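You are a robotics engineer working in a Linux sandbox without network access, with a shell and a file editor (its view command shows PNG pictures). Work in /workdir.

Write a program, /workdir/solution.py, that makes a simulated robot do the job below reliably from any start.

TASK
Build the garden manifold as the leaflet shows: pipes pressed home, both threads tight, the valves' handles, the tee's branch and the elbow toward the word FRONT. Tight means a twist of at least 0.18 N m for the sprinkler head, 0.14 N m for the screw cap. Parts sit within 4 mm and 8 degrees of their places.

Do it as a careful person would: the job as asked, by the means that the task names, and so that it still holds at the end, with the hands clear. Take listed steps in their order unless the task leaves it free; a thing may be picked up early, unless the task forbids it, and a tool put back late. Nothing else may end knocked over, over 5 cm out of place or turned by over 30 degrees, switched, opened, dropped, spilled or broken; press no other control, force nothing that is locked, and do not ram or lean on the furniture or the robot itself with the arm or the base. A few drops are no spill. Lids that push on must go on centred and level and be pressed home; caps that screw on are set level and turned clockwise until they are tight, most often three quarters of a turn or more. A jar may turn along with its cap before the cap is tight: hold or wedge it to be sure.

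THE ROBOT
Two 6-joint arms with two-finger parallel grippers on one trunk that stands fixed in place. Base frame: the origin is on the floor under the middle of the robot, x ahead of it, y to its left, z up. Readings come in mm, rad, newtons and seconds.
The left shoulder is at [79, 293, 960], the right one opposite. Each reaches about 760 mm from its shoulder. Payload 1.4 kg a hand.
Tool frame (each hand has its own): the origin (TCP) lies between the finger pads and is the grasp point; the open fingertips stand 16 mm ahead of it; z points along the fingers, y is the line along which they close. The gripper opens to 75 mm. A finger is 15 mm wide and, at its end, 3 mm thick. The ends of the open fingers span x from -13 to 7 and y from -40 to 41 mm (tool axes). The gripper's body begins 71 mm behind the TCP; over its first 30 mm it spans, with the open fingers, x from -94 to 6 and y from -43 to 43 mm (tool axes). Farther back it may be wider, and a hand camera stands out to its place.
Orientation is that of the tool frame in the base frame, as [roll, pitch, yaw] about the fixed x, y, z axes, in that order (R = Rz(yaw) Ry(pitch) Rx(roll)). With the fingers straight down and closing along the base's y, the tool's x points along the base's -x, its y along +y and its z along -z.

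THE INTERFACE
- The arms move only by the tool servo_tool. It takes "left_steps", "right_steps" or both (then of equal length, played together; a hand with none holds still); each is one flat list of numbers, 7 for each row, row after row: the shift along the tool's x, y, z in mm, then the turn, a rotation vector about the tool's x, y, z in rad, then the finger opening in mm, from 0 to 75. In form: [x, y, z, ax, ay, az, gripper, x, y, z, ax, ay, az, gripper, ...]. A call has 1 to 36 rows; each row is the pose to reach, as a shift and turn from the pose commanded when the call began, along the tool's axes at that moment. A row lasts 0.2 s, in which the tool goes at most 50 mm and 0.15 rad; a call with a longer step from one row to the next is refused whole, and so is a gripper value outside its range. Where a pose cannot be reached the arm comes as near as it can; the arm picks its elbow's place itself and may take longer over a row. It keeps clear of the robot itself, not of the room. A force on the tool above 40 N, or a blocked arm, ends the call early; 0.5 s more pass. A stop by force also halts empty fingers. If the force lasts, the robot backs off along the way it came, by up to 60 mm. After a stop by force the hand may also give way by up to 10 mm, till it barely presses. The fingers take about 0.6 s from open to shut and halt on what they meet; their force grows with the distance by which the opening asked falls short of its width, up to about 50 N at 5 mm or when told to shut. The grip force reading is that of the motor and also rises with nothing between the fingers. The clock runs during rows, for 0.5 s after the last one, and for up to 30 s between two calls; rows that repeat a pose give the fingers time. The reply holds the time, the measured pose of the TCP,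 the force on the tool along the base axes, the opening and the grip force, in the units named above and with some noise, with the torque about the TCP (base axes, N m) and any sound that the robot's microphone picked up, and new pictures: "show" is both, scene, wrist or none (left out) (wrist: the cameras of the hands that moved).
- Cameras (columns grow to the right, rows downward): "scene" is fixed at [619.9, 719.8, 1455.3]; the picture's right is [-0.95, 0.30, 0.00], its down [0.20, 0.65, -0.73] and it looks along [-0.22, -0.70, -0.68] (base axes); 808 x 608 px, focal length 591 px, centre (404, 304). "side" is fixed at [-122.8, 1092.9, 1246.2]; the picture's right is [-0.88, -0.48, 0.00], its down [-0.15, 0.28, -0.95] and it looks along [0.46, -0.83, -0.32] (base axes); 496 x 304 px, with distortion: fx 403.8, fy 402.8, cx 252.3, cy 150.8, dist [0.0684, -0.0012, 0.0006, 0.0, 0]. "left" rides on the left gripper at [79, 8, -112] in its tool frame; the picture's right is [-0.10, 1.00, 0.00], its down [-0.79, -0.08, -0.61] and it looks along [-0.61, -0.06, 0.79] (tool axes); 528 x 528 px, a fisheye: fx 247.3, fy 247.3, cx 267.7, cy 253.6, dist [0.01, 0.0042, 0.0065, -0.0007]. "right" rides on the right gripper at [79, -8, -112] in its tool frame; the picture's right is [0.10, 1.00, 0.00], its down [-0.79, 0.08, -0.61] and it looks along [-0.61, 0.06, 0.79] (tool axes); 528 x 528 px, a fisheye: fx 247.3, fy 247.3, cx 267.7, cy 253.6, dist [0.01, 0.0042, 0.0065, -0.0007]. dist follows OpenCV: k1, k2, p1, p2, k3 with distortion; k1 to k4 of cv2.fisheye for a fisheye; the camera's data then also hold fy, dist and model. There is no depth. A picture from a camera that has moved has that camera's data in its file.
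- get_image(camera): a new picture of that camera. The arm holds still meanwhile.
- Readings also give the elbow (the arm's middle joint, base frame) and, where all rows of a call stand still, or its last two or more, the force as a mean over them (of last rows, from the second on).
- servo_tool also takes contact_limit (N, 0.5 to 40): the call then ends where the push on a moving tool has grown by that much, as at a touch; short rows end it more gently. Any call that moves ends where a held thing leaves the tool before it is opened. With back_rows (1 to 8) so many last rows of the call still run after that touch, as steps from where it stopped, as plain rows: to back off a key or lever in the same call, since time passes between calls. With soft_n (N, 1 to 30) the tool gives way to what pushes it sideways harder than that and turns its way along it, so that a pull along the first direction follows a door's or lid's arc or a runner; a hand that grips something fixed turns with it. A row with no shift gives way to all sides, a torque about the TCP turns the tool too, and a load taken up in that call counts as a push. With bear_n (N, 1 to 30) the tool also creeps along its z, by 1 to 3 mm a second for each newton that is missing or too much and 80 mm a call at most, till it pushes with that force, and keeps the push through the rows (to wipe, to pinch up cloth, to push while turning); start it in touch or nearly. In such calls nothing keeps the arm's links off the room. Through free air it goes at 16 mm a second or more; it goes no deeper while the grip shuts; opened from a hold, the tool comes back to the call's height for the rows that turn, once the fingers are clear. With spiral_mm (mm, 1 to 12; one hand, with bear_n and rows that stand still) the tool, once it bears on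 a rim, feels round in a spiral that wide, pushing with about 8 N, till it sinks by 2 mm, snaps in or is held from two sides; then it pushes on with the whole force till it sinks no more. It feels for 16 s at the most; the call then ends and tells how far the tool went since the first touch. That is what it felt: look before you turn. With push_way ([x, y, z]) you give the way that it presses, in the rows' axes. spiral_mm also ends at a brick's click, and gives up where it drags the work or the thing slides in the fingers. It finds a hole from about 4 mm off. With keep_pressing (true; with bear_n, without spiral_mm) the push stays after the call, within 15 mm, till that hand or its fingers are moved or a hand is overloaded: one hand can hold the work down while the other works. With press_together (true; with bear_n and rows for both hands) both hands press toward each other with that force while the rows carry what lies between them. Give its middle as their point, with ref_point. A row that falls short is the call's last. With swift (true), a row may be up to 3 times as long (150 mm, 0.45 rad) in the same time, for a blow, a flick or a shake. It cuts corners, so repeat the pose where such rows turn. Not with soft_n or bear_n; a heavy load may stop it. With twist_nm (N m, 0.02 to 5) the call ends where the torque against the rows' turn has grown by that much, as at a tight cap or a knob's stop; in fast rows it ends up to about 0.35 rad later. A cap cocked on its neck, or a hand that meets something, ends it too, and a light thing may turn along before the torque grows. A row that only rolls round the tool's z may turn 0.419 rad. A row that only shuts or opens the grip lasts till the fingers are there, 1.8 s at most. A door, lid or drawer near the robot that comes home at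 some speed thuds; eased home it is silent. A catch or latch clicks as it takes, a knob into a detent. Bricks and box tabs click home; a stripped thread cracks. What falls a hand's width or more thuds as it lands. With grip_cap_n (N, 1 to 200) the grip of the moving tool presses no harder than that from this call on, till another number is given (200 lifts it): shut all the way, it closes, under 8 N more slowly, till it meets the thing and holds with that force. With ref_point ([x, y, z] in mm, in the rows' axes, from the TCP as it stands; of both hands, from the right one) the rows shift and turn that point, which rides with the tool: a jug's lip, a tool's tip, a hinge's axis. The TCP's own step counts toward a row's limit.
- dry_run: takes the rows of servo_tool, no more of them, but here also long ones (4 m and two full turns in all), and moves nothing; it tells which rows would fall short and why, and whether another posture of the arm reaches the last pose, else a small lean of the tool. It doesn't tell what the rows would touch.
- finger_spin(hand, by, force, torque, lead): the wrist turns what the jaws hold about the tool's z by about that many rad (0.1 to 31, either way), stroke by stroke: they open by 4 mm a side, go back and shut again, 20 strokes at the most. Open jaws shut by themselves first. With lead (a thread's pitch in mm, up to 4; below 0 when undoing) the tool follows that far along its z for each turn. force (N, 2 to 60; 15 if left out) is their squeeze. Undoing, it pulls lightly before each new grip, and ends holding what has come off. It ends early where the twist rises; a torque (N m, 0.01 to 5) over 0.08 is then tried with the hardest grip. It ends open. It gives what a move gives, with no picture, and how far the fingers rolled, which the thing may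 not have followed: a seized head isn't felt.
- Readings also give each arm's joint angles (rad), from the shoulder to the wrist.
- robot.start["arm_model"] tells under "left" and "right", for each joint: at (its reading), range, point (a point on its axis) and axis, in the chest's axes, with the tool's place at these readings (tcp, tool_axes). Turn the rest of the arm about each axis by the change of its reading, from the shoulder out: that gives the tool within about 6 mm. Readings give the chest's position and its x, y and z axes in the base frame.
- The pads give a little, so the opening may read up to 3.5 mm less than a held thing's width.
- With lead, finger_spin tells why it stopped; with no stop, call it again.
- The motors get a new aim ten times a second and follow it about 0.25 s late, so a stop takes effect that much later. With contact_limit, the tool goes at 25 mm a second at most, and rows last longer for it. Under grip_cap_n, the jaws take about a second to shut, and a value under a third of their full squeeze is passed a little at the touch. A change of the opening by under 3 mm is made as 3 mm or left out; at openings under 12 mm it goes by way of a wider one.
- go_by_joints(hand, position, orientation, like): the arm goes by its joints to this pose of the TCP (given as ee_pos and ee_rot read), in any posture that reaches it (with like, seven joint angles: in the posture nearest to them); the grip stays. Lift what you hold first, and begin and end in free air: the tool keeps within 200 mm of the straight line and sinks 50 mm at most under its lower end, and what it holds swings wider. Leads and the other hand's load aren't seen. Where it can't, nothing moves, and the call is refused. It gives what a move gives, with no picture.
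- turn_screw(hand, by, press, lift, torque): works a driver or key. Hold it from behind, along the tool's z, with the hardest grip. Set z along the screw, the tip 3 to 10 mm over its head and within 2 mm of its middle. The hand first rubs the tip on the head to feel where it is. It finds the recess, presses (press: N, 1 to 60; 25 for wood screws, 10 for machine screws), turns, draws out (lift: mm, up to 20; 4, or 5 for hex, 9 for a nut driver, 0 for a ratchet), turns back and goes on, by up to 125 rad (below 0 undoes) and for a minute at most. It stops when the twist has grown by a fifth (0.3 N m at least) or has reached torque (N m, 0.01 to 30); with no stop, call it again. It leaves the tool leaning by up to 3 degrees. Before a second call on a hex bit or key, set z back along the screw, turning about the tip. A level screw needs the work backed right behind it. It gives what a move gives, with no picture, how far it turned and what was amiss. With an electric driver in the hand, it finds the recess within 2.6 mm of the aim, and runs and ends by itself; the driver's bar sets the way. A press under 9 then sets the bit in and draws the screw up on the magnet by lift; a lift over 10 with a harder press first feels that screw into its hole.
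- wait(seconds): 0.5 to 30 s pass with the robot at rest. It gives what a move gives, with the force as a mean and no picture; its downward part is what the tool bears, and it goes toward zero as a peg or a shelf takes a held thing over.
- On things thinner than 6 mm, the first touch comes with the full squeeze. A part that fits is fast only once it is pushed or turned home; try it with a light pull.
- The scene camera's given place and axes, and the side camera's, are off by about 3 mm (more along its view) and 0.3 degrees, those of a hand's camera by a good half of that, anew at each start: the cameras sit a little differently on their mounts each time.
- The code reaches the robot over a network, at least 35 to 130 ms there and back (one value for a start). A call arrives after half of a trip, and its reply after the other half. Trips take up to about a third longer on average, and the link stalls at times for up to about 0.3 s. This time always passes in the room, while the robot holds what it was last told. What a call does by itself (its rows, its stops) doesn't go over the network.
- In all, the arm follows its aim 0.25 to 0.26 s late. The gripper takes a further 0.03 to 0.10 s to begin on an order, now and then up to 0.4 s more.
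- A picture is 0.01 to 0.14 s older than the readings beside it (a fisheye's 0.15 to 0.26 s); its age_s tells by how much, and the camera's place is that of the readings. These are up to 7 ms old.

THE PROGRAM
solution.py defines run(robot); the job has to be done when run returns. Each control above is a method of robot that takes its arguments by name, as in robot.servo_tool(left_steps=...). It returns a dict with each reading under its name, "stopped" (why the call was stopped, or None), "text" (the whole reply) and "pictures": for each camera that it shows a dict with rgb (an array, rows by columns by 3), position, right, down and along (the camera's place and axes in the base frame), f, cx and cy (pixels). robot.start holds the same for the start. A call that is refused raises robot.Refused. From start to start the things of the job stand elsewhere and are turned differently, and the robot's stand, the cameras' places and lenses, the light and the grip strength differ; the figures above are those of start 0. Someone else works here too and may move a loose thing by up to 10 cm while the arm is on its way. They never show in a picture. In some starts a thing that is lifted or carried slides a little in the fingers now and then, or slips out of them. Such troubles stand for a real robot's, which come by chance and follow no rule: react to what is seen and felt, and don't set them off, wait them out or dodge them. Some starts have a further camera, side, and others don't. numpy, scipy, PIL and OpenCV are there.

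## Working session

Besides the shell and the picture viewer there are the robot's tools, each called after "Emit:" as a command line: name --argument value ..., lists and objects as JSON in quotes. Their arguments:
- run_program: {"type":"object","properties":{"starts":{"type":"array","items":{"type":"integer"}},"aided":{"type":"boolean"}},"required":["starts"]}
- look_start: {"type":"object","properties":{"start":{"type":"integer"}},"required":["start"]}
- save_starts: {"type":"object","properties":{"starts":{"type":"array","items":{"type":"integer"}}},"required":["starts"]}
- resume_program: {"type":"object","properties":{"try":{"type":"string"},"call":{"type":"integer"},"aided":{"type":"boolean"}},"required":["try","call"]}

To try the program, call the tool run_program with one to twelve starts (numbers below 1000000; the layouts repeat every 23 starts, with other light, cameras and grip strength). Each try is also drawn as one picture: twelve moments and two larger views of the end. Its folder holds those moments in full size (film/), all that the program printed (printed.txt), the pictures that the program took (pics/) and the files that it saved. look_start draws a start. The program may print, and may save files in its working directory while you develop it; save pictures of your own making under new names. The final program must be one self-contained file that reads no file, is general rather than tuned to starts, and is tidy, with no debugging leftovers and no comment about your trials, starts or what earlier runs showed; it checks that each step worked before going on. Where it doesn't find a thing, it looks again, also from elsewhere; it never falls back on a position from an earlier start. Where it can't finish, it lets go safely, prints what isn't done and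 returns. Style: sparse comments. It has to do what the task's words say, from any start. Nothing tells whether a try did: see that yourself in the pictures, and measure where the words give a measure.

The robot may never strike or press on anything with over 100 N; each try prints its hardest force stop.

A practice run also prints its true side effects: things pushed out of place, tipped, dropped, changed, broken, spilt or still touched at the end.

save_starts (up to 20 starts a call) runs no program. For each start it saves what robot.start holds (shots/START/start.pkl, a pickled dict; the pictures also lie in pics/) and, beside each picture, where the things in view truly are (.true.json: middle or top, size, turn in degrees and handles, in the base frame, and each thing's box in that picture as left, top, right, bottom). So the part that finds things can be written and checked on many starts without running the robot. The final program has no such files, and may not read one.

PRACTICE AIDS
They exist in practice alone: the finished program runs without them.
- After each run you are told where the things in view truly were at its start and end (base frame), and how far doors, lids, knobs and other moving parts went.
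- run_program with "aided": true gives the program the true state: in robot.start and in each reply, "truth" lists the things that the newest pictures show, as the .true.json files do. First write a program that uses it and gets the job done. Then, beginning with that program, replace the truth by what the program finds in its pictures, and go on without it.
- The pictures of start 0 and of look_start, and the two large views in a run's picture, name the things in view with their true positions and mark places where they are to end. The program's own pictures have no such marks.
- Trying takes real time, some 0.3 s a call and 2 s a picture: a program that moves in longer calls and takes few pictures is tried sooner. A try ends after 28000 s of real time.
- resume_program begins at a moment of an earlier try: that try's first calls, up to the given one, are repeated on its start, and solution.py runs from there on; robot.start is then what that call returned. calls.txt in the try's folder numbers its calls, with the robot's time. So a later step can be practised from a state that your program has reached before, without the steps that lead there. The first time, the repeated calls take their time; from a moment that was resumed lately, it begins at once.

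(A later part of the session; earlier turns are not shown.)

```bash
cd /workdir; cat src/p_hands.py; cat src/h_arm.py
```

```text
# ---------------------------------------------------------------- taking, carrying and setting down

SLIDE = spread((0.7, 0.3, 0.7), (0.7, 2, 0.7))


class Hands(Cell):
    """Moves one part at a time, watching it with the hands' cameras."""

    def sureness(self, body, *views):
        return sureness(body, views, self.world.bodies)

    def move(self, arm, *poses, **options):
        if not arm.go(*poses, **options) or arm.strained():
            raise Trouble('the %s hand has met something' % arm.hand)

    def close_in(self, arm, aim, tolerance):
        """Goes to a pose that is worked out anew after each look."""
        for attempt in range(3):
            if norm(offset(arm.T, aim())[:3]) > tolerance + 0.3 * attempt:
                self.move(arm, aim(), pace=12, look=True)

    def in_hand(self, arm, part, covariance):
        """A covariance about the TCP as one of the held part."""
        A = about(-apply(inverse(arm.T), part.T[:3, 3]))
        return A @ covariance @ A.T

    def reach_for(self, arm, part, grip, opening):
        """Brings the open fingers round the part."""
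        self.trying = [(arm, part.T @ grip)]
        self.travel(arm, part.T @ grip @ pose([0, 0, -BACK]), opening, look=True)
        if missing(part, [arm.view], self.world.bodies):
            if not part.holder:
                self.disown(part)
            raise Trouble('the %s is not where it was' % part.name)
        self.move(arm, part.T @ grip @ pose([0, 0, -12]), pace=12, look=True)
        self.close_in(arm, lambda: part.T @ grip, 1.2)

    def pinch(self, arm, part, width):
        arm.hold(0, rows=1)
        arm.hold()
        if not -2.1 < arm.gap - width < 2.5:
            empty = arm.gap < 1.5 and part.name != 'washer'
            self.let_go(arm, width + PLAY)
            if not part.holder:
                (self.disown if empty else self.mislay)(part)
            raise Trouble('the fingers missed the ' + part.name)
        arm.width = arm.gap
        self.unproven.discard(part)

    def grasp(self, arm, part, grip, width):
        """Shuts the fingers on the part, which centres it between them."""
        miss = offset(inverse(arm.T) @ part.T @ grip, np.eye(4))
        self.pinch(arm, part, width)
        part.T = arm.T @ nudged(np.eye(4), miss * [1, 0, 1, 0, 1, 0]) @ inverse(grip)
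        self.world.put(part, part.T, self.in_hand(arm, part, spread((1, 0.7, 1), (1.5, 2, 1.5))), arm)

    def grab(self, part, station, side, k, g):
        arm, width, grip = self.arms[side], station.grips.widths[g], station.grips.tools[g]
        self.world.put(part, station.poses[k], about_middle(part, AT_REST), part.holder)
        if part.name == 'washer':
            # it is so thin that its height is felt, by the fingertips on the top below it
            self.reach_for(arm, part, shifted(grip, 4 * UP), width + PLAY)
            arm.touch(shifted(part.T @ grip, -2 * UP), force=3)
            arm.relax()
            part.T = shifted(part.T, (arm.T - part.T @ grip)[2, 3] * UP)
            arm.touch(shifted(arm.T, -UP), force=2)
        else:
            self.reach_for(arm, part, grip, width + station.play[side, k, g])
        self.grasp(arm, part, grip, width)

    def take(self, part, station, side, k, g):
        self.grab(part, station, side, k, g)
        arm = part.holder
        arm.go(shifted(arm.T, LIFT * UP), pace=10)
        self.watch(arm)
        if part.name == 'washer' and self.sureness(part, arm.view) < SURE / 2:
            self.mislay(part)
            raise Trouble('the washer has not come along')

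    def mislay(self, part):
        if part not in self.unproven:
            self.last_seen[part] = part.centre
        self.ghosts += [part] * isinstance(part.holder, Body)
        self.world.forget(part)

    def disown(self, part):
        """Gives a part up; if it was a doubtful find, that was some other thing."""
        self.decoys += [copy(part)] * (part in self.unproven)
        self.mislay(part)

    def watch(self, arm):
        """Makes sure how the part sits between the fingers, where it may have slid; returns whether it is seen."""
        part = self.held(arm)
        sinking = np.r_[arm.T[2, :3], 0, 0, 0]
        self.world.doubt(part, self.in_hand(arm, part, SLIDE + 2 * np.outer(sinking, sinking)))
        expected = inverse(arm.T) @ part.T
        arm.look()
        if arm.slipped():
            self.mislay(part)
            raise Trouble('the %s has slipped from the fingers' % part.name)
        views = self.second_look(arm)
        score, body = self.likeliest(arm, part, expected, views)
        if score > max(1.3 * self.sureness(part, *views) + 0.06 / len(views) ** 2, SURE) and apart(body, part) > 3:
            self.world.put(part, body.T, self.in_hand(arm, body, 2 * SLIDE), arm)
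            arm.look()
            views = self.second_look(arm)
        return not missing(part, views, self.world.bodies)

    def likeliest(self, arm, part, expected, views):
        """The best of all the ways in which the part could be between the fingers, with its score."""
        angles = np.radians(np.arange(-90, 91, 6))
        poses = arm.T @ turn(1, angles) @ expected
        shifts = np.array([(x, 0, z) for x in range(-24, 25, 2) for z in range(-24, 25, 2)]) @ arm.T[:3, :3].T
        scores = sum(templates_of(part.name).scores(Clues(view, []), poses, np.array([shifts] * len(poses))) for view in views)
        # things slide downward rather than any other way
        odds = 0.003 * norm(shifts) + 0.008 * norm(shifts + np.outer(np.maximum(-shifts[:, 2], 0), UP))
        scores = scores * (1 - 0.3 * np.abs(angles)[:, None]) * (1 - odds)
        others, pads = [body for body in self.world.bodies if body is not part], carried(arm.T, finger_balls(arm.gap) - [0, 0, 4, 0])
        options = [(-np.inf, part)]
        for k in np.argsort(-scores.max(1))[:4]:
            best = scores[k].argmax()
            body = Body(part.name, part.shape, shifted(poses[k], shifts[best]))
            refine(body, views, others, spread(1.5, 3))
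            if abs(clearance(pads, [body])) < 2.5 and all(overlap(body, other) < 0.05 for other in others):
                options.append((sureness(body, views, others) - 0.1 * abs(angles[k]) - odds[best], body))
        return max(options, key=lambda option: option[0])

    def let_go(self, arm, opening, back=BACK):
        """Opens the fingers and draws them back."""
        if norm(arm.force) > 6:
            arm.relax()
        arm.hold(min(opening, OPEN), rows=1)
        if back:
            shares = np.array([1, 0.7, 0.4, 0])

            def stops(rise):
                return shifted(arm.T @ pose(-np.outer(shares, back * UP)), np.outer(np.maximum(shares, 0.5), rise * UP))

            # a finger may be under something, such as the elbow's spout
            ends = stops(max((3, -4), key=lambda rise: 0.1 * rise + min(
                clearance(carried(stops(rise)[:3], finger_balls(arm.gap)), self.obstacles()).min(), 3.5)))
            try:
                arm.go(ends[np.argmax(arm.joints(ends)[1] > 0.03)], pace=12, look=True)
            except NoWay:
                arm.look()

    def set_down(self, part, station, side, k, g):
        arm = self.arms[side]

        def aim(height):
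            return shifted(station.poses[k], height * UP) @ inverse(part.T) @ arm.T

        self.trying = [(arm, aim(0))]
        self.travel(arm, aim(LIFT))
        self.watch(arm)
        arm.go(aim(6), pace=12, look=True)
        arm.touch(aim(-3))
        self.world.put(part, station.poses[k], about_middle(part, AT_REST))
        self.let_go(arm, arm.gap + station.play[side, k, g])

    def put_away(self, arm):
        """Sets what the hand has on a free spot, and looks for it there anew."""
        part, side = self.held(arm), self.arms.index(arm)
        stations = resting_stations(self, Grips(part))
        while part.holder:
            station = min(stations, key=lambda station: station.best[side, -1] + station.extra, default=None)
            if station is None or np.isinf(station.best[side, -1]):
                self.lay_down(arm)
            elif station.check(*station.choose(side, -1)):
                self.set_down(part, station, *station.choose(side, -1))
        self.mislay(part)
        before = part.T
        if not self.search([part], around(part.centre, 60)) and part.name == 'elbow' and part.T[:3, 0] @ before[:3, 0] < -0.8:
            self.swap_ends(part)

    def takeable(self, part, shift=np.zeros(3)):
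        return np.isfinite(cheapest([start_station(self, Grips(part), shift)])[0])

    def shoves(self, part):
        """Ways to push a lying part toward more room: their worth, and the fingertips' track on the top below."""
        skin, obstacles = carried(part.T, kind_of(part.name).skin), self.obstacles(part)
        upper, lengths = skin[skin[:, 2] > part.centre[2]], np.arange(0, 91, 10)
        for way in turn(2, np.arctan2(part.T[1, 2], part.T[0, 2]) + np.arange(8) * np.pi / 4)[:, :3, 0]:
            shifts = np.outer(lengths, way)
            gaps = clearance(carried(pose(shifts + 2.5 * UP), skin), obstacles, -np.inf)
            crowding = np.exp(-clearance(carried(pose(shifts), upper)[:, :, None], obstacles, -np.inf) / 8).mean(1)
            inside = np.abs((part.centre + shifts)[:, :2] - self.table.mean(0)) < np.ptp(self.table, axis=0) / 2 - part.shape.radius
            fair = np.cumprod(gaps > min(gaps[0], 1) - 1 - 0.05 * lengths) * inside.all(1) * (lengths > 10)
            gains = (1 - crowding / crowding[0] - lengths / 600) * fair
            if gains.max() > 0.1:
                track = ((skin[:, :3] - part.centre) @ way).min() + np.linspace(-14, lengths[gains.argmax()] - 4, 7)
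                yield (gains.max() + self.takeable(part, shifts[gains.argmax()]),
                       np.r_[part.centre[:2], skin[:, 2].min()] + np.outer(track, way))

    def shove(self, part):
        """Pushes a lying part that the fingers can't get round with their shut tips; returns whether it did."""
        if part.T[2, 2] > 0.99 or self.takeable(part):
            return False
        hand, options = hand_balls(0), []
        for (worth, track), arm, swing, tilt, height in product(self.shoves(part), self.arms, np.arange(-1.5, 1.6, 0.5),
                                                                (-0.2, 0.1, 0.4), (5, 12, 19)):
            T = pose(track + height * UP) @ leaning(bearing(arm, track[0]) + swing, tilt) @ pose(-16 * UP)
            T = np.vstack([[T[0] @ pose(-BACK * UP)], T])
            (q, margin), gaps = arm.joints(T), clearance(carried(T, hand), [part])
            if margin.min() > 0.08 and gaps[:2].min() > 3 and gaps.min() < -1:
                gap = room(arm, q, hand, self.obstacles(part)).min()
                options += [(worth + 0.1 * min(gap, 4) - 0.01 * height, arm, inverse(part.T) @ T)] * int(gap > 0.8)
        if options:
            _, arm, local = max(options, key=lambda option: option[0])
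            arm.hold(0, rows=1)
            self.travel(arm, part.T @ local[0], look=True)
            self.close_in(arm, lambda: part.T @ local[1], 1.2)
            arm.touch(part.T @ local[-1], pace=4)
            arm.go(part.T @ local[-2] @ pose(-BACK * UP), pace=10)
        return bool(options)

    def swap_ends(self, elbow):
        """The elbow's two ends look alike, but only one of them takes a pipe."""
        swap = pose([0, -40, 40], [[-1, 0, 0], [0, 0, 1], [0, 1, 0]])
        self.world.put(elbow, elbow.T @ swap, spread(1, 1.5), elbow.holder)

    def lay_down(self, arm):
        """Lets go of the part as low over the table as the grip allows, however it comes to lie."""
        part, obstacles, options = self.held(arm), self.in_way_of(arm), []
        local, load = inverse(arm.T) @ part.T, self.load(arm, arm.gap + PLAY)
        for spot, swing, tilt in product(self.spots, (-0.5, 0, 0.5), np.arange(-0.3, 1.4, 0.15)):
            T = leaning(bearing(arm, spot) + swing, tilt)
            T = shifted(T, spot - apply(T @ local, part.shape.centre))
            T = shifted(T, (1 + TABLE_Z - (carried(T, load) @ [0, 0, 1, -1]).min()) * UP)
            q, margin = arm.joints(np.array([T, shifted(T, LIFT * UP), T @ pose([0, 0, -BACK])]))
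            body = Body(part.name, part.shape, T @ local)
            if margin.min() > 0.08 and clearance(carried(T, load), obstacles, -np.inf) > 15 and room(arm, q, load, obstacles)[1:].min() > 10:
                options.append((body.centre[2] + 10 * np.exp((self.table[0, 0] + 45 - spot[0]) / 30), T))
        if not options:
            raise Trouble('no way to set down the ' + part.name)
        T = min(options, key=lambda option: option[0])[1]
        self.travel(arm, shifted(T, LIFT * UP))
        arm.go(shifted(T, 6 * UP), pace=12)
        arm.touch(shifted(T, -2 * UP))
        self.mislay(part)
        self.let_go(arm, arm.gap + PLAY)


# ---------------------------------------------------------------- an arm

GIVE = 1 / np.array([80.0, 80, 80, 11, 11, 11]) + 1 / 450
BACKLASH = np.array([0.155, 0.03, 0.015, 0.005, 0.058, 0.03]) * DEG
DRIFT = spread(0.35, 0.09)
OPEN, EXCESS_WEIGHT = 75.0, 1.2
# the upper arm, the forearm, the wrist and the camera, each in the frame of its link
LIMBS = {1: Shape(lathe([(100, UPPER_ARM + 20, 45, 45, ROBOT)])),
         2: Shape(lathe([(0, FOREARM, 45, 45, ROBOT)], axis=unit((-60, 0, 245)))),
         3: Shape(lathe([(-100, 40, 42, 42, ROBOT)]) + lathe([(0, 102, 36, 36, ROBOT)], (0, 0, -70), (1, 0, 0))),
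         6: Shape(box((-8, 105), (-26, 26), (-142, -90), ROBOT))}


def read_pose(reply, hand):
    return pose(reply[hand + '_ee_pos'], Rotation.from_euler('xyz', reply[hand + '_ee_rot']).as_matrix())


class Arm:
    """Takes and gives true poses; its errors are part of the world's state."""

    def __init__(self, robot, world, hand):
        self.robot, self.world, self.hand = robot, world, hand
        self.q = solve_joints(hand, read_pose(robot.start, hand))[0]
        self.command, self.lash = self.q.copy(), np.zeros(6)
        self.gap, self.opening = robot.start[hand + '_finger_gap'], OPEN
        self.mount = inverse(read_pose(robot.start, hand)) @ View(robot.start['pictures'][hand]).T
        self.palette = self.view = self.stopped = self.leant = self.width = None
        self.force = self.torque = np.zeros(3)
        self.unsure, self.sounds, self.support = np.ones(6), '', {}
        # the joints' zero errors are taken to cancel at the tool where it points down
        down = solve_joints(hand, pose([380, 250 * SIDES[hand], 880]) @ FINGERS_DOWN)[0]
        tie = np.vstack([np.eye(6), -jacobian(hand, down)[:3]])
        zero = np.array([0.4, 0.7, 0.4, 3, 2.5, 3]) * DEG
        slots = world.extend(tie @ [0, 0.5 * DEG, 0, 0, 0, 0], tie * zero ** 2 @ tie.T + np.diag([0] * 6 + [16] * 3))
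        self.zero, self.base = slots[:6], slots[6:]
        self.sag = world.extend(np.array([0, 1.5, 1, 1.7, 2.4, 0]) * DEG, np.diag(np.array([0, 1, 1, 0.5, 0.5, 0]) * DEG) ** 2)
        self.drift = world.extend(np.zeros(6), DRIFT)
        self.seat = world.extend(np.zeros(6), spread((1.3, 1.3, 2.3), 0.18))
        self.T = self.true_pose(self.q, self.lash)
        world.arms[hand] = self

    def levers(self, q):
        """The hand's lever about each joint, in metres."""
        frames = links(self.hand, q)
        mass = (frames[6] @ [-44, 0, -90, 1])[..., :3]
        return np.stack([dot(frame[..., :3, k], np.cross(mass - frame[..., :3, 3], -UP))
                         for frame, k in zip(frames, JOINT_AXES)], -1) / 1000

    def errors(self, q, lash):
        return self.world.x[self.zero] + self.world.x[self.sag] * self.levers(q) - BACKLASH * lash

    def true_pose(self, q, lash):
        x = self.world.x
        return nudged(shifted(links(self.hand, q + self.errors(q, lash))[6], x[self.base]), x[self.drift])

    def joints(self, T):
        """Readings at which the tool truly is at T, and the margin to the arm's limits."""
        x = self.world.x
        undone = pose(T[..., :3, 3] - x[self.base] - x[self.drift[:3]],
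                      Rotation.from_rotvec(-x[self.drift[3:]]).as_matrix() @ T[..., :3, :3])
        q, margin = solve_joints(self.hand, undone)
        q = q - self.errors(q - x[self.zero], 0)
        inside = np.minimum(np.minimum(q - JOINT_LOW, JOINT_HIGH - q).min(-1), q[..., 2] - FOREARM_BEND - 0.2)
        return q, np.minimum(margin + 0.03, inside)

    def camera(self, T=None):
        step = self.world.x[self.seat]
        return (self.T if T is None else T) @ self.mount @ nudged(np.eye(4), step)

    def sensitivity(self, camera=False):
        S, A = np.zeros((6, len(self.world.x))), about(self.T[:3, 3])
        J = A @ jacobian(self.hand, self.q + self.world.x[self.zero])
        S[:, self.zero], S[:, self.sag], S[:3, self.base], S[:, self.drift] = J, J * self.levers(self.q), np.eye(3), A
        if camera:
            T = self.camera()
            S[:, self.seat] = about(T[:3, 3]) @ both_axes(T)
        return S

    def hand_body(self, own):
        return Body('hand', gripper(round(self.gap), own), self.T, self)

    def bulk(self, q, gap):
        """The arm as an obstacle to the other one."""
        frames = links(self.hand, q)[:6] + [self.true_pose(q, 0)]
        return [Body('arm', shape, frames[k]) for k, shape in [*LIMBS.items(), (6, gripper(round(gap)))]]

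    def note(self, reply, passed=()):
        """Takes in the readings after a call that led through the joint angles passed."""
        q, world = solve_joints(self.hand, read_pose(reply, self.hand))[0], self.world
        path = np.diff(np.vstack([self.q, *passed, q]), axis=0)
        for step in path:
            self.lash = np.clip(self.lash + step / (0.1 * DEG), -1, 1)
        kept = np.exp(-(np.abs(path).sum(0) @ [500, 500, 400, 200, 150, 100]) / 80)
        world.x[self.drift] *= kept
        world.P[self.drift] *= kept
        world.P[:, self.drift] *= kept
        world.P[np.ix_(self.drift, self.drift)] += (1 - kept ** 2) * DRIFT
        self.q, self.gap = q, reply[self.hand + '_finger_gap']
        self.force = np.array(reply[self.hand + '_wrist_force'])
        self.torque = np.array(reply[self.hand + '_wrist_torque'])
        world.refresh()

    def take_in(self, picture):
        view = View(picture)
        view.T = self.camera()
        view.palette = self.palette = self.palette or Palette(table_white(view))
        return view

    def friction(self, q):
        """How far each joint trails its command while it moves."""
        band = np.array([0.24, 0.06, 0.40, 0.32, 0.31, 0.31])
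        band[1] += 1.6 * abs(self.levers(q)[1])
        return band * DEG

    def lead(self, q, force):
        """How far the command has to lead each joint for the tool to push with this force."""
        return GIVE * (jacobian(self.hand, q)[:3].T @ force) / 1000

    def steps(self, commands, openings):
        steps = inverse(links(self.hand, self.command)[6]) @ links(self.hand, commands)[6]
        rows = np.c_[steps[:, :3, 3], Rotation.from_matrix(steps[:, :3, :3]).as_rotvec(), openings]
        return {self.hand + '_steps': np.round(rows, 5).ravel().tolist()}

    def within_reach(self, path):
        """How many of these joint angles the robot would let the arm reach, one after the other."""
        reply = self.robot.dry_run(**self.steps(path + self.command - self.q, [self.opening] * len(path)))
        short = re.search(self.hand + r' hand would fall short: row (\d+)', reply['text'])
        return int(short[1]) - 1 if short else len(path)

    def send(self, commands, passed=(), opening=None, look=False):
        """Plays rows of commanded joint angles, with any new opening from halfway on; returns whether it got through."""
        opening, rows = self.opening if opening is None else opening, [self.command]
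        for command in commands:
            step = offset(*links(self.hand, np.array([command, rows[-1]]))[6])
            rows += list(np.linspace(rows[-1], command, int(max(norm(step[:3]) / 44, norm(step[3:]) / 0.13)) + 2)[1:])
        half, rows = (len(rows) - 1) // 2, np.array(rows[1:] + rows[-1:] * (2 if look else 0))
        letting_go = self.opening == 0 < opening
        for chunk in np.array_split(np.arange(len(rows)), len(rows) // 34 + 1):
            openings = np.where(chunk < half, self.opening, opening)
            reply = self.robot.servo_tool(**self.steps(rows[chunk], openings),
                                          **({'show': 'wrist'} if look and chunk[-1] == len(rows) - 1 else {}))
            self.command, self.opening = rows[chunk[-1]], float(openings[-1])
            self.stopped, self.leant = reply['stopped'], 'leant on' in reply['text']
            self.sounds += ' ' + str(reply.get('heard', ''))
            through = not self.stopped and all(float(mm) <= 2 for mm in re.findall(r'short by ([\d.]+) mm', reply['text']))
            if not through:
                break
        self.note(reply, passed if through else ())
        if letting_go or not through:
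            self.command, self.unsure = self.q + EXCESS_WEIGHT * GIVE * self.levers(self.q), np.ones(6)
        if look and through:
            self.view = self.take_in(reply['pictures'][self.hand])
            self.support = self.world.observe(self, self.view)
        elif look and self.stopped:
            self.look()
        return through

    def strained(self):
        return norm(self.force) > 11 or norm(self.torque) > 0.45 or self.leant

    def slipped(self):
        return self.gap < max(self.width - 6, self.width / 2)

    def look(self):
        stopped = self.stopped
        self.hold(rows=1, look=True)
        self.stopped = stopped

    def rows(self, path, pace, force=np.zeros(3)):
        """Commands along a path of joint angles, ahead of it by the joints' friction and by a push."""
        rows, start = [], self.q
        way = np.clip((self.command - self.q - self.lead(self.q, force)) / self.friction(self.q), -1, 1)
        for end in path:
            step = offset(*links(self.hand, np.array([end, start]))[6])
            count = int(max(norm(step[:3]) / pace, max(norm(step[3:]), np.abs(end - start).max()) / 0.1)) + 1
            ahead = np.sign(end - start)
            way = ahead + (way - ahead) * np.exp(-np.abs(end - start) / (0.1 * DEG))
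            rows += list(np.linspace(start, end, count + 1)[1:] + self.friction(end) * way + self.lead(end, force))
            start = end
        return np.array(rows), way

    def follow(self, path, pace=30.0, **options):
        """Moves through free air along a path of joint angles."""
        before, (rows, way) = self.q, self.rows(path, pace)
        if not self.send(np.vstack([rows, rows[-1]]), path[:-1], **options):
            if not self.stopped:
                raise NoWay('the %s arm has fallen short' % self.hand)
            return False
        # the true command is not reported, so it is inferred from where the joints come to rest
        if norm(self.force) < 5:
            band = self.friction(self.q)
            moved = (np.abs(way) > 0.9) & ((self.q - before) * way > 0.15 * DEG)
            error = self.q + band * np.where(moved, way, np.clip((self.command - self.q) / band, -1.2, 1.2)) - self.command
            self.command = self.command + error * np.maximum(self.unsure, 0.3)
            self.unsure = np.where(moved, self.unsure / (1 + self.unsure), self.unsure)
        return True

    def line(self, *poses):
        """Joint angles along straight lines through the poses."""
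        points, start = [], self.T
        for T in poses:
            step = offset(T, start)
            count = int(max(norm(step[:3]) / 12, norm(step[3:]) / 0.09)) + 1
            points += [nudged(start, step * k / count) for k in range(1, count + 1)]
            start = T
        q, margins = self.joints(np.array(points))
        if margins.min() < min(-0.12, margins[0] - 0.02):
            raise NoWay('out of reach of the %s arm' % self.hand)
        return q

    def go(self, *poses, **options):
        return self.follow(self.line(*poses), **options)

    def touch(self, *poses, force=0.0, pull=0.0, pace=3.0):
        """Moves slowly where the hand may meet something, pressing down with the force and pulling aside."""
        path = self.line(*poses)
        rows = self.rows(path, pace, pull - force * UP)[0]
        return self.send(np.vstack([rows, rows[-1]]), path[:-1])

    def relax(self):
        """Takes back any push, so that the hand does not spring when it lets go."""
        self.touch(self.T)
        for _ in range(3):
            if norm(self.force) > 6:
                self.command, self.unsure = self.q + self.lead(self.q, -0.6 * self.force), np.ones(6)
                self.touch(self.T)

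    def pulse(self, q, force, stay=3):
        """Presses down for a moment from the joint angles q."""
        top, rest = (q + self.lead(q, -push * UP) for push in (force, 2))
        count = max(4, int(norm(offset(*links(self.hand, np.array([top, q]))[6])[:3]) / 32) + 1)
        return self.send(np.vstack([np.linspace(self.command, top, count + 1)[1:], [top] * stay,
                                    np.linspace(top, rest, count + 1)[1:]]))

    def hold(self, opening=None, rows=2, **options):
        return self.send(np.array([self.command] * rows), opening=opening, **options)
```

```bash
cd /workdir; cat src/n_routes.py src/o_joints.py src/e_kinematics.py src/l_paths.py; cat ed.py lg.sh go.sh
```

```text
# ---------------------------------------------------------------- routes of a part from hand to hand

BACK, LIFT, HOVER, HOP = 32.0, 30.0, 20.0, 1.5
SPINS = turn(2, np.radians(EVERY_SPIN))
NOTCH = 7.5 * DEG
NOTCHES = turn(2, np.arange(48) * NOTCH)
TIPS = np.vstack([balls([FINGER[0][0], FINGER[0][1], FINGER[1][2]]), PALM, CAMERA])
ROOTS = finger_balls(0)[:, 2] < -25


class Grips:
    """The grips to choose from; the last may be one that a hand has already."""

    def __init__(self, part):
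        kind, self.part = kind_of(part.name), part
        self.tools, self.widths, self.costs = kind.grips, kind.widths, kind.costs
        self.slack = np.full(len(self.costs), 1.5 * (part.name == 'washer'))
        if isinstance(part.holder, Arm):
            self.tools = np.vstack([self.tools, [inverse(part.T) @ part.holder.T]])
            self.widths, self.costs = np.r_[self.widths, part.holder.gap + 1], np.r_[self.costs, np.inf]
            self.slack = np.r_[self.slack, self.slack[0] + 1]


class Station:
    """A place for a part, with the cost of holding it there by each arm, in each pose, with each grip."""

    def __init__(self, cell, grips, poses, lift=LIFT, work=0.0, extra=0.0, tilts=(0, 81)):
        self.cell, self.grips, self.poses, self.lift, self.work, self.extra = cell, grips, poses, lift, work, extra
        self.cost = np.full((2, len(poses), len(grips.tools)), np.inf, np.float32)
        self.play = np.zeros(self.cost.shape, np.int8)
        up = np.swapaxes(poses[:, 2] @ grips.tools, 0, 1)
        lowest = (up[..., :3] @ TIPS[:, :3].T - TIPS[:, 3]).min(-1) + up[..., 3]
        tilt = np.arccos(np.clip(-up[..., 2], -1, 1))
        fair = (lowest > TABLE_Z - 2) & (np.abs(up[..., 1]) < 0.75) & (tilt < tilts[1] * DEG)
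        tools, costs, tilt = self.tool(*np.nonzero(fair)), np.broadcast_to(grips.costs, fair.shape)[fair], tilt[fair] - tilts[0] * DEG
        edge_on = 2.5 * np.maximum(tilt - 0.45, 0) ** 2 * (grips.part.name == 'washer')
        for cost, arm in zip(self.cost, cell.arms):
            q, margins = arm.joints(np.array([tools, tools @ pose([0, 0, -BACK]), shifted(tools, lift * UP)]))
            margin, reach = margins.min(0) + 0.04 * np.isinf(costs), norm(tools[:, :2, 3] - shoulder(arm.hand)[:2])
            cost[fair] = np.where(margin > 0.06, 0.04 / np.maximum(margin, 0.06) + 0.1 * q[0, :, 4] ** 2 + 0.04 * q[0, :, 5] ** 2
                                  + (0.3 + 0.5 * work) * tilt ** 2 + 0.5 * tools[:, 2, 1] ** 2
                                  + (0.2 + 0.8 * work) * (reach / 600) ** 4 + edge_on, np.inf)
            for T in (T for failed, T in cell.failed if failed is arm):
                cost[fair] += np.exp(-(norm(tools[:, :3, 3] - T[:3, 3]) / 25) ** 2 - ((tools - T)[:, :3, :3] ** 2).sum((1, 2)) / 0.2)
        self.best = self.cost.min(1)

    def tool(self, k, grip):
        return self.poses[k] @ self.grips.tools[grip]

    def charge(self, cost):
        self.cost += cost
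        self.best = self.cost.min(1)

    def check(self, side, k, grip):
        """Adds the cost of tight room to one choice; returns whether that had been done before."""
        if self.play[side, k, grip]:
            return True
        arm, tool, width = self.cell.arms[side], self.tool(k, grip), self.grips.widths[grip]
        obstacles = self.cell.obstacles(self.grips.part)
        backed = tool @ pose(np.outer([0, -0.2, -0.5, -1], BACK * UP))
        raised = shifted(tool, np.outer([0.5, 1], self.lift * UP))
        q = arm.joints(np.vstack([backed, raised]))[0]
        body = room(arm, q, np.array(PALM + WRIST + CAMERA), obstacles).min() - 3
        shut, wide = (clearance(carried(shifted(tool, -UP), finger_balls(width + play)), obstacles) for play in (0, PLAY))
        lifted = clearance(carried(raised, finger_balls(width)), obstacles).min() + 2
        options = [(np.inf, PLAY)]
        for play, cost in ((PLAY, 0.0), (PLAY / 2, 0.4)):
            fingers = carried(backed, finger_balls(width + play))
            tips, roots = (clearance(fingers[:, chosen], obstacles).min() for chosen in (~ROOTS, ROOTS))
            tips, roots = min(tips, lifted) + 1.5 * self.grips.slack[grip], min(roots, body) + 1.5 * self.grips.slack[grip]
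            if min(tips, roots) > 0.5 and shut > min(wide - 0.5, 0.5):
                options.append((cost + 0.8 * np.exp(-tips / 3) + 1.2 * np.exp(-roots / 5), play))
        cost, self.play[side, k, grip] = min(options)
        self.cost[side, k, grip] += cost
        self.best[side, grip] = self.cost[side, :, grip].min()
        return False

    def checked(self):
        for choice in zip(*np.nonzero(np.isfinite(self.cost))):
            self.check(*choice)
        return self.cost + self.grips.costs

    def choose(self, side, grip):
        return side, self.cost[side, :, grip].argmin(), grip


def cheapest(stations):
    """The least cost of holding a part in one and the same way at all these stations, and that way."""
    while True:
        costs = sum(station.cost for station in stations) + stations[0].grips.costs
        choice = np.unravel_index(costs.argmin(), costs.shape)
        if np.isinf(costs[choice]) or all([station.check(*choice) for station in stations]):
            return costs[choice], choice


def widest_sweep(costs):
    """The worth of the best clockwise run through neighbouring poses, and its arm, first pose, grip and steps."""
    gain = np.where(np.isinf(costs), -np.inf, np.exp(-0.4 * costs))
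    sums = np.cumsum([np.roll(gain, steps, 1) for steps in range(21)], 0)[2:]
    steps, side, k, grip = np.unravel_index(sums.argmax(), sums.shape)
    return sums.max(), (side, k, grip, steps + 2)


def steadied_sweep(turns, holds):
    """The same where one arm has to hold the part below meanwhile, and that arm's choice."""
    free, holding, options = turns.checked(), holds.checked(), [(-np.inf, None, None)]
    hand = hand_balls(turns.grips.widths.max() + PLAY)
    for side, k, grip in zip(*np.nonzero(np.isfinite(holding))):
        holder, arm, fair = holds.cell.arms[side], holds.cell.arms[1 - side], np.isfinite(free[1 - side])
        if fair.any():
            bulk = holder.bulk(holder.joints(holds.tool(k, grip))[0], holds.grips.widths[grip])
            q, costs = arm.joints(turns.tool(*np.nonzero(fair)))[0], np.full(free.shape, np.inf)
            gaps = np.minimum(room(arm, q, hand, bulk[-1:]), room(arm, q, hand, bulk[:-1]) - 7 - 2 * min(len(holds.cell.failed), 5))
            costs[1 - side][fair] = free[1 - side][fair] + np.where(gaps > 3, np.exp(-np.abs(gaps) / 6), np.inf)
            worth, sweep = widest_sweep(costs)
            options.append((worth * np.exp(-0.3 * holding[side, k, grip]), sweep, (side, k, grip)))
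    return max(options, key=lambda option: option[0])


def start_station(cell, grips, shift=np.zeros(3)):
    kind = kind_of(grips.part.name)
    return Station(cell, grips, shifted(kind.squared(grips.part.T), shift) @ kind.alike)


def resting_stations(cell, grips):
    """Stations on the free spots of the table."""
    name, stations = grips.part.name, []
    kind, ways, obstacles = kind_of(name), RESTS[name][0], cell.obstacles(grips.part)
    for spot, (way, T) in product(cell.spots, zip(ways, resting(name, ways))):
        steady = way == STANDING or HOLDS[name][0] == 1
        yaws = np.arange(0, 360 / (HOLDS[name][0] if way == STANDING else 1 + (name in REVERSIBLE)), 30)
        poses = shifted(turn(2, yaws * DEG) @ T, spot)
        gaps = clearance(carried(poses, kind.skin), obstacles, -np.inf)
        for U in poses[(gaps > 20) & (apply(poses, kind.skin[:, :3])[..., 0].min(1) > cell.table[0, 0] + 22)]:
            stations.append(Station(cell, grips, U @ kind.alike, extra=HOP + 0.8 * (not steady)))
    return stations


def plan(cell, part, goal):
    """The cheapest route to the goal: its cost, and for each station on it the arm, the pose and the grip."""
    grips, holder = Grips(part), part.holder
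    if part.name == 'washer':
        end, level = (Station(cell, grips, goal.over_mouth(1, 0, lean), HOVER, 0.3) for lean in (HOOK, RELEASE))
        end.charge(level.cost / 2)
    else:
        end = Station(cell, grips, goal.seat() @ SPINS, goal.depth + HOVER, 1.0)
    if HOLDS[part.name][0] == 1:
        end.charge(np.array([0.7 * (spin > 0) + 0.5 * abs(wrap(spin * DEG)) for spin in EVERY_SPIN])[:, None]
                   * (1 + 2 * (part.name == 'elbow')))
    start = None if holder else start_station(cell, grips)
    rests = None
    for _ in range(4000):
        togo, via = end.best, np.full(end.best.shape, -1)
        if rests:
            there = np.array([rest.best for rest in rests])
            for _ in range(3):
                onward = (there + grips.costs + togo).min((1, 2)) + [rest.extra for rest in rests]
                through = there + onward[:, None, None]
                via, togo = np.where(through.min(0) < togo, through.argmin(0), via), np.minimum(through.min(0), togo)
        route, station = [], start
        choice = (cell.arms.index(holder), len(grips.costs) - 1) if holder else None
        cost = togo[choice] if holder else (start.best + grips.costs + togo).min()
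        if rests is None and cost > HOP + 1.2:
            rests = resting_stations(cell, grips)
            continue
        while station is not end and np.isfinite(cost):
            if station:
                choice = np.unravel_index((station.best + grips.costs + togo).argmin(), togo.shape)
                route.append((station, station.choose(*choice)))
            station = end if via[choice] < 0 else rests[via[choice]]
            route.append((station, station.choose(*choice)))
        if all([station.check(*choice) for station, choice in route]):
            return cost, route
    return np.inf, []


# ---------------------------------------------------------------- the leaflet

# the parts in the order of fitting, each with its outlet, counted from the brass end
LEAFLET = [('screw cap', 4), ('long pipe', 0), ('long pipe', 3), ('short pipe', 1), ('short pipe', 2),
           ('adaptor', 0), ('blue valve', 1), ('red valve', 2), ('tee', 3), ('washer', 0), ('sprinkler head', 0),
           ('stub pipe', 1), ('stub pipe', 2), ('stub pipe', 3), ('hose tail', 1), ('elbow', 2), ('stop end', 3)]
# how far a part goes past the mouth of what takes it
DEPTHS = {'screw cap': 11.8, 'washer': 13.7, 'sprinkler head': 10.7}
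HOOK, RELEASE = 20 * DEG, 9 * DEG


class Goal:
    """Where a part belongs: on the header's outlet or on the part of the goal below it."""

    def __init__(self, header, name, outlet, below):
        self.header, self.name, self.below, self.depth = header, name, below, DEPTHS.get(name, 22.3)
        self.mouth = ((0, 0, 2 * SHAPES[below.name].half[2]) if below
                      else (OUTLETS[outlet], 0, 93.1 if outlet == 4 else SOCKET_TOP))
        self.outlet, self.part, self.troubles = outlet, None, 0
        self.done = self.snapped = False

    @property
    def parent(self):
        return self.below.part if self.below else self.header

    def seat(self):
        return pose(apply(self.parent.T, self.mouth), self.header.T[:3, :3]) @ pose(-self.depth * UP)

    def over_mouth(self, height, beyond, lean):
        """The washer's poses over the mouth, its free side lowered and shifted away from the fingers."""
        return self.seat() @ SPINS @ pose([0, 9.4 - beyond, self.depth + height]) @ turn(0, lean) @ pose([0, -9.4, 0])

    def miss(self, part):
        """The place of the part's foot from the mouth."""
        return part.T[:3, 3] - apply(self.parent.T, self.mouth)

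    def height(self, part):
        """The height of a held part's foot over the mouth; the readings sink a little under a push."""
        return self.miss(part)[2] + 0.25 * max(part.holder.force[2], 0)

    def home(self):
        """Pipes snap home; fittings only slide onto them."""
        return self.snapped if self.name in PIPES else self.miss(self.part)[2] < 2.5 - self.depth

    def spin(self, part):
        x, y, _ = self.header.T[:3, :3].T @ part.T[:3, 0]
        return np.arctan2(y, x)

    def askew(self, part):
        """How far a part that has a front is turned from FRONT."""
        return self.spin(part) * (HOLDS[part.name][0] == 1)

    def on_axis(self, part, height=None):
        """The part's pose straight on the mouth, with its foot at this height or else where it is."""
        height = self.miss(part)[2] if height is None else height
        return shifted(self.seat() @ turn(2, self.spin(part)), (height + self.depth) * UP)


# ---------------------------------------------------------------- the arms' geometry

SIDES = {'left': 1.0, 'right': -1.0}
JOINT_LOW = np.array([-2.5, -1.536, 0.30, -1.536, -1.536, -2.059])
JOINT_HIGH = np.array([2.5, 2.059, 3.054, 1.536, 1.536, 2.059])
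UPPER_ARM, FOREARM, FOREARM_BEND = 264.0, np.hypot(245, 60), np.arctan2(60, 245)
JOINT_AXES = (2, 1, 1, 1, 0, 2)
FINGERS_DOWN = turn(1, np.pi)
WRIST_TO_TOOL = pose([-44, 0, -166.3]) @ FINGERS_DOWN


def shoulder(hand):
    return np.array([60.0, 300 * SIDES[hand], 960.0])


def links(hand, q):
    """Frames of the six joints and of the tool."""
    q = np.asarray(q, float) + [0, 0, 0, -np.pi, 0, 0]
    steps = (shoulder(hand), (20, 0, 0), (0, 0, UPPER_ARM), (-60, 0, 245), (0, 0, -74), (0, 0, 0))
    frames = [np.eye(4)]
    for k in range(6):
        frames.append(frames[-1] @ pose(steps[k]) @ turn(JOINT_AXES[k], q[..., k]))
    return frames[1:] + [frames[-1] @ WRIST_TO_TOOL]


def solve_joints(hand, T):
    """Joint angles for tool poses, and how far each pose is inside the arm's limits (rad)."""
    wrist = T @ inverse(WRIST_TO_TOOL)
    x, y, z = np.moveaxis(wrist[..., :3, 3] - shoulder(hand), -1, 0)
    bearing = np.arctan2(y, x)
    M = turn(2, -bearing) @ wrist
    pitch = np.arctan2(M[..., 0, 2], M[..., 2, 2])
    r, z = np.hypot(x, y) - 20 + 74 * np.sin(pitch), z + 74 * np.cos(pitch)
    cos = (r * r + z * z - UPPER_ARM ** 2 - FOREARM ** 2) / (2 * UPPER_ARM * FOREARM)
    bend = np.arccos(np.clip(cos, -1, 1))
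    lean = np.arctan2(r, z) - np.arctan2(FOREARM * np.sin(bend), UPPER_ARM + FOREARM * np.cos(bend))
    q = np.stack([bearing, lean, bend + FOREARM_BEND, pitch + np.pi - lean - bend - FOREARM_BEND,
                  np.arcsin(np.clip(-M[..., 1, 2], -1, 1)), np.arctan2(M[..., 1, 0], M[..., 1, 1])], -1)
    margin = np.minimum(q - JOINT_LOW, JOINT_HIGH - q).min(-1)
    return q, np.minimum(margin, np.where(cos < 1, bend - 0.2, 0.8 - cos))


def jacobian(hand, q):
    """Shift of the TCP and turn of the tool for each joint's turn."""
    frames = links(hand, q)
    axes = np.array([frame[:3, k] for frame, k in zip(frames, JOINT_AXES)])
    return np.c_[np.cross(axes, frames[6][:3, 3] - np.array(frames)[:6, :3, 3]), axes].T


def leaning(heading, tilt):
    """Tool pointing down, its fingers raised by tilt toward the heading."""
    return turn(2, heading) @ turn(1, -np.asarray(tilt)) @ FINGERS_DOWN


# ---------------------------------------------------------------- ways through the room

LEVERS = np.array([500, 500, 420, 240, 170, 90])


def bearing(arm, point):
    x, y, _ = point - shoulder(arm.hand)
    return np.arctan2(y, x)


def room(arm, q, local, obstacles):
    """Clearance of the arm and of the balls on the tool at these joint angles."""
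    return np.minimum(clearance(carried(arm.true_pose(q, 0), local), obstacles),
                      clearance(arm_balls(arm.hand, q), obstacles))


def path_to(arm, goal, local, obstacles, edge):
    """A short clear path of joint angles to the goal; given the table's edge, it keeps low and beyond that."""
    nodes = [arm.q, goal] + [q - [0, lift, 0, 0, 0, 0] for q in (arm.q, goal) for lift in (0.1, 0.25)]
    for T in arm.true_pose(np.array(nodes), 0):
        heading = bearing(arm, T[:3, 3])
        outward = turn(2, heading)[:3, 0]
        stops = [shifted(T @ pose([0, 0, -back]), rise * UP) for back in (0, 45) for rise in (5, 50, 100, 160, 230)]
        stops += [pose(shoulder(arm.hand) + 400 * outward + rise * UP) @ leaning(heading, 0.6) for rise in (0, 70, 140)]
        for stop in stops:
            q, margin = arm.joints(shifted(stop, -np.arange(0, 200, 20)[:, None] * outward))
            nodes += list(q[margin > 0.04][:1])
    for wanted in (16, 7, 3):
        path = shortest_path(arm, np.array(nodes), local, obstacles, edge, wanted)
        if path is not None:
            return path
        for end in nodes[:2]:
            strays = end + np.random.default_rng(wanted).normal(size=(80, 6)) * 6 * wanted ** 0.7 / LEVERS
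            strays = strays[arm.joints(arm.true_pose(strays, 0))[1] > 0.04]
            nodes += list(strays[np.argsort(-room(arm, strays, local, obstacles), kind='stable')[:12]])
    raise NoWay('no clear way for the %s arm' % arm.hand)


def shortest_path(arm, nodes, local, obstacles, edge, wanted):
    """From the first node to the second; near its ends the path may be as tight as they are."""
    stops, spare = arm.true_pose(nodes, 0)[:, :3, 3], room(arm, nodes, local, obstacles)
    lengths, tried = norm((nodes[:, None] - nodes) * LEVERS), set()
    falls = (stops[:, 0] < edge) + ((stops[:, 2] - TABLE_Z) / 250) ** 2 if edge else np.zeros(len(nodes))
    costs = (lengths + 30) * (1 + falls[:, None] + falls)
    blocked = spare < min(wanted, spare[:2].min() - 1.5)
    costs[blocked] = costs[:, blocked] = np.inf
    while len(tried) < 1600:
        total, before = dijkstra(costs, indices=1, return_predecessors=True)
        if np.isinf(total[0]):
            return None
        route = [0]
        while route[-1] != 1:
            route.append(before[route[-1]])
        untried = [(i, j) for i, j in zip(route, route[1:]) if (i, j) not in tried]
        if not untried:
            return nodes[route[1:]]
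        for i, j in untried:
            q = np.linspace(nodes[i], nodes[j], int(lengths[i, j] / 14) + 3)[1:]
            beyond = np.maximum(norm(arm.true_pose(q, 0)[:, None, :3, 3] - stops[:2]) - 75, 0)
            gaps = room(arm, q, local, obstacles)
            clear = (gaps >= np.minimum((spare[:2] - 1.5 + 0.2 * beyond).min(1), wanted)).all()
            risk = 2 * np.mean(np.exp(-np.maximum(gaps, -10) / 5))
            costs[i, j] = costs[j, i] = costs[i, j] * (1 + risk) if clear else np.inf
            tried |= {(i, j), (j, i)}
def sub(f,a,b):
    f='/workdir/src/'+f if not f.startswith(('/','x','t')) else f
    s=open(f).read(); assert s.count(a)==1,(f,s.count(a),a); open(f,'w').write(s.replace(a,b))
def between(f,a,b,new):
    f='/workdir/src/'+f if not f.startswith(('/','x','t')) else f
    s=open(f).read(); i=s.index(a); j=s.index(b,i+1) if b else len(s); open(f,'w').write(s[:i]+new+s[j:])
#!/bin/bash
# lg.sh run from to [filter]: the log between two calls
awk -v a=$2 -v b=$3 '{ if (match($0,/^    [0-9]+[lr] /)) n=$1+0; if (n>=a && n<=b) print }' runs/$1/out.txt | grep -v "^      sure" | sed 's/^ *//' | grep -E "${4:-.}" | grep -vE "${5:-zzzz}" | cut -c1-175
#!/bin/bash
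# go.sh [run call] [extra.py..]: traced solution.py, resumed if run and call are given
if [[ "$1" =~ ^[0-9] ]]; then echo "RESUME=('/workdir/runs/$1',$2)" > v/resume.py; shift 2; else echo "RESUME=()" > v/resume.py; fi
./mk.sh harness.py v/resume.py "$@" trace.py
```

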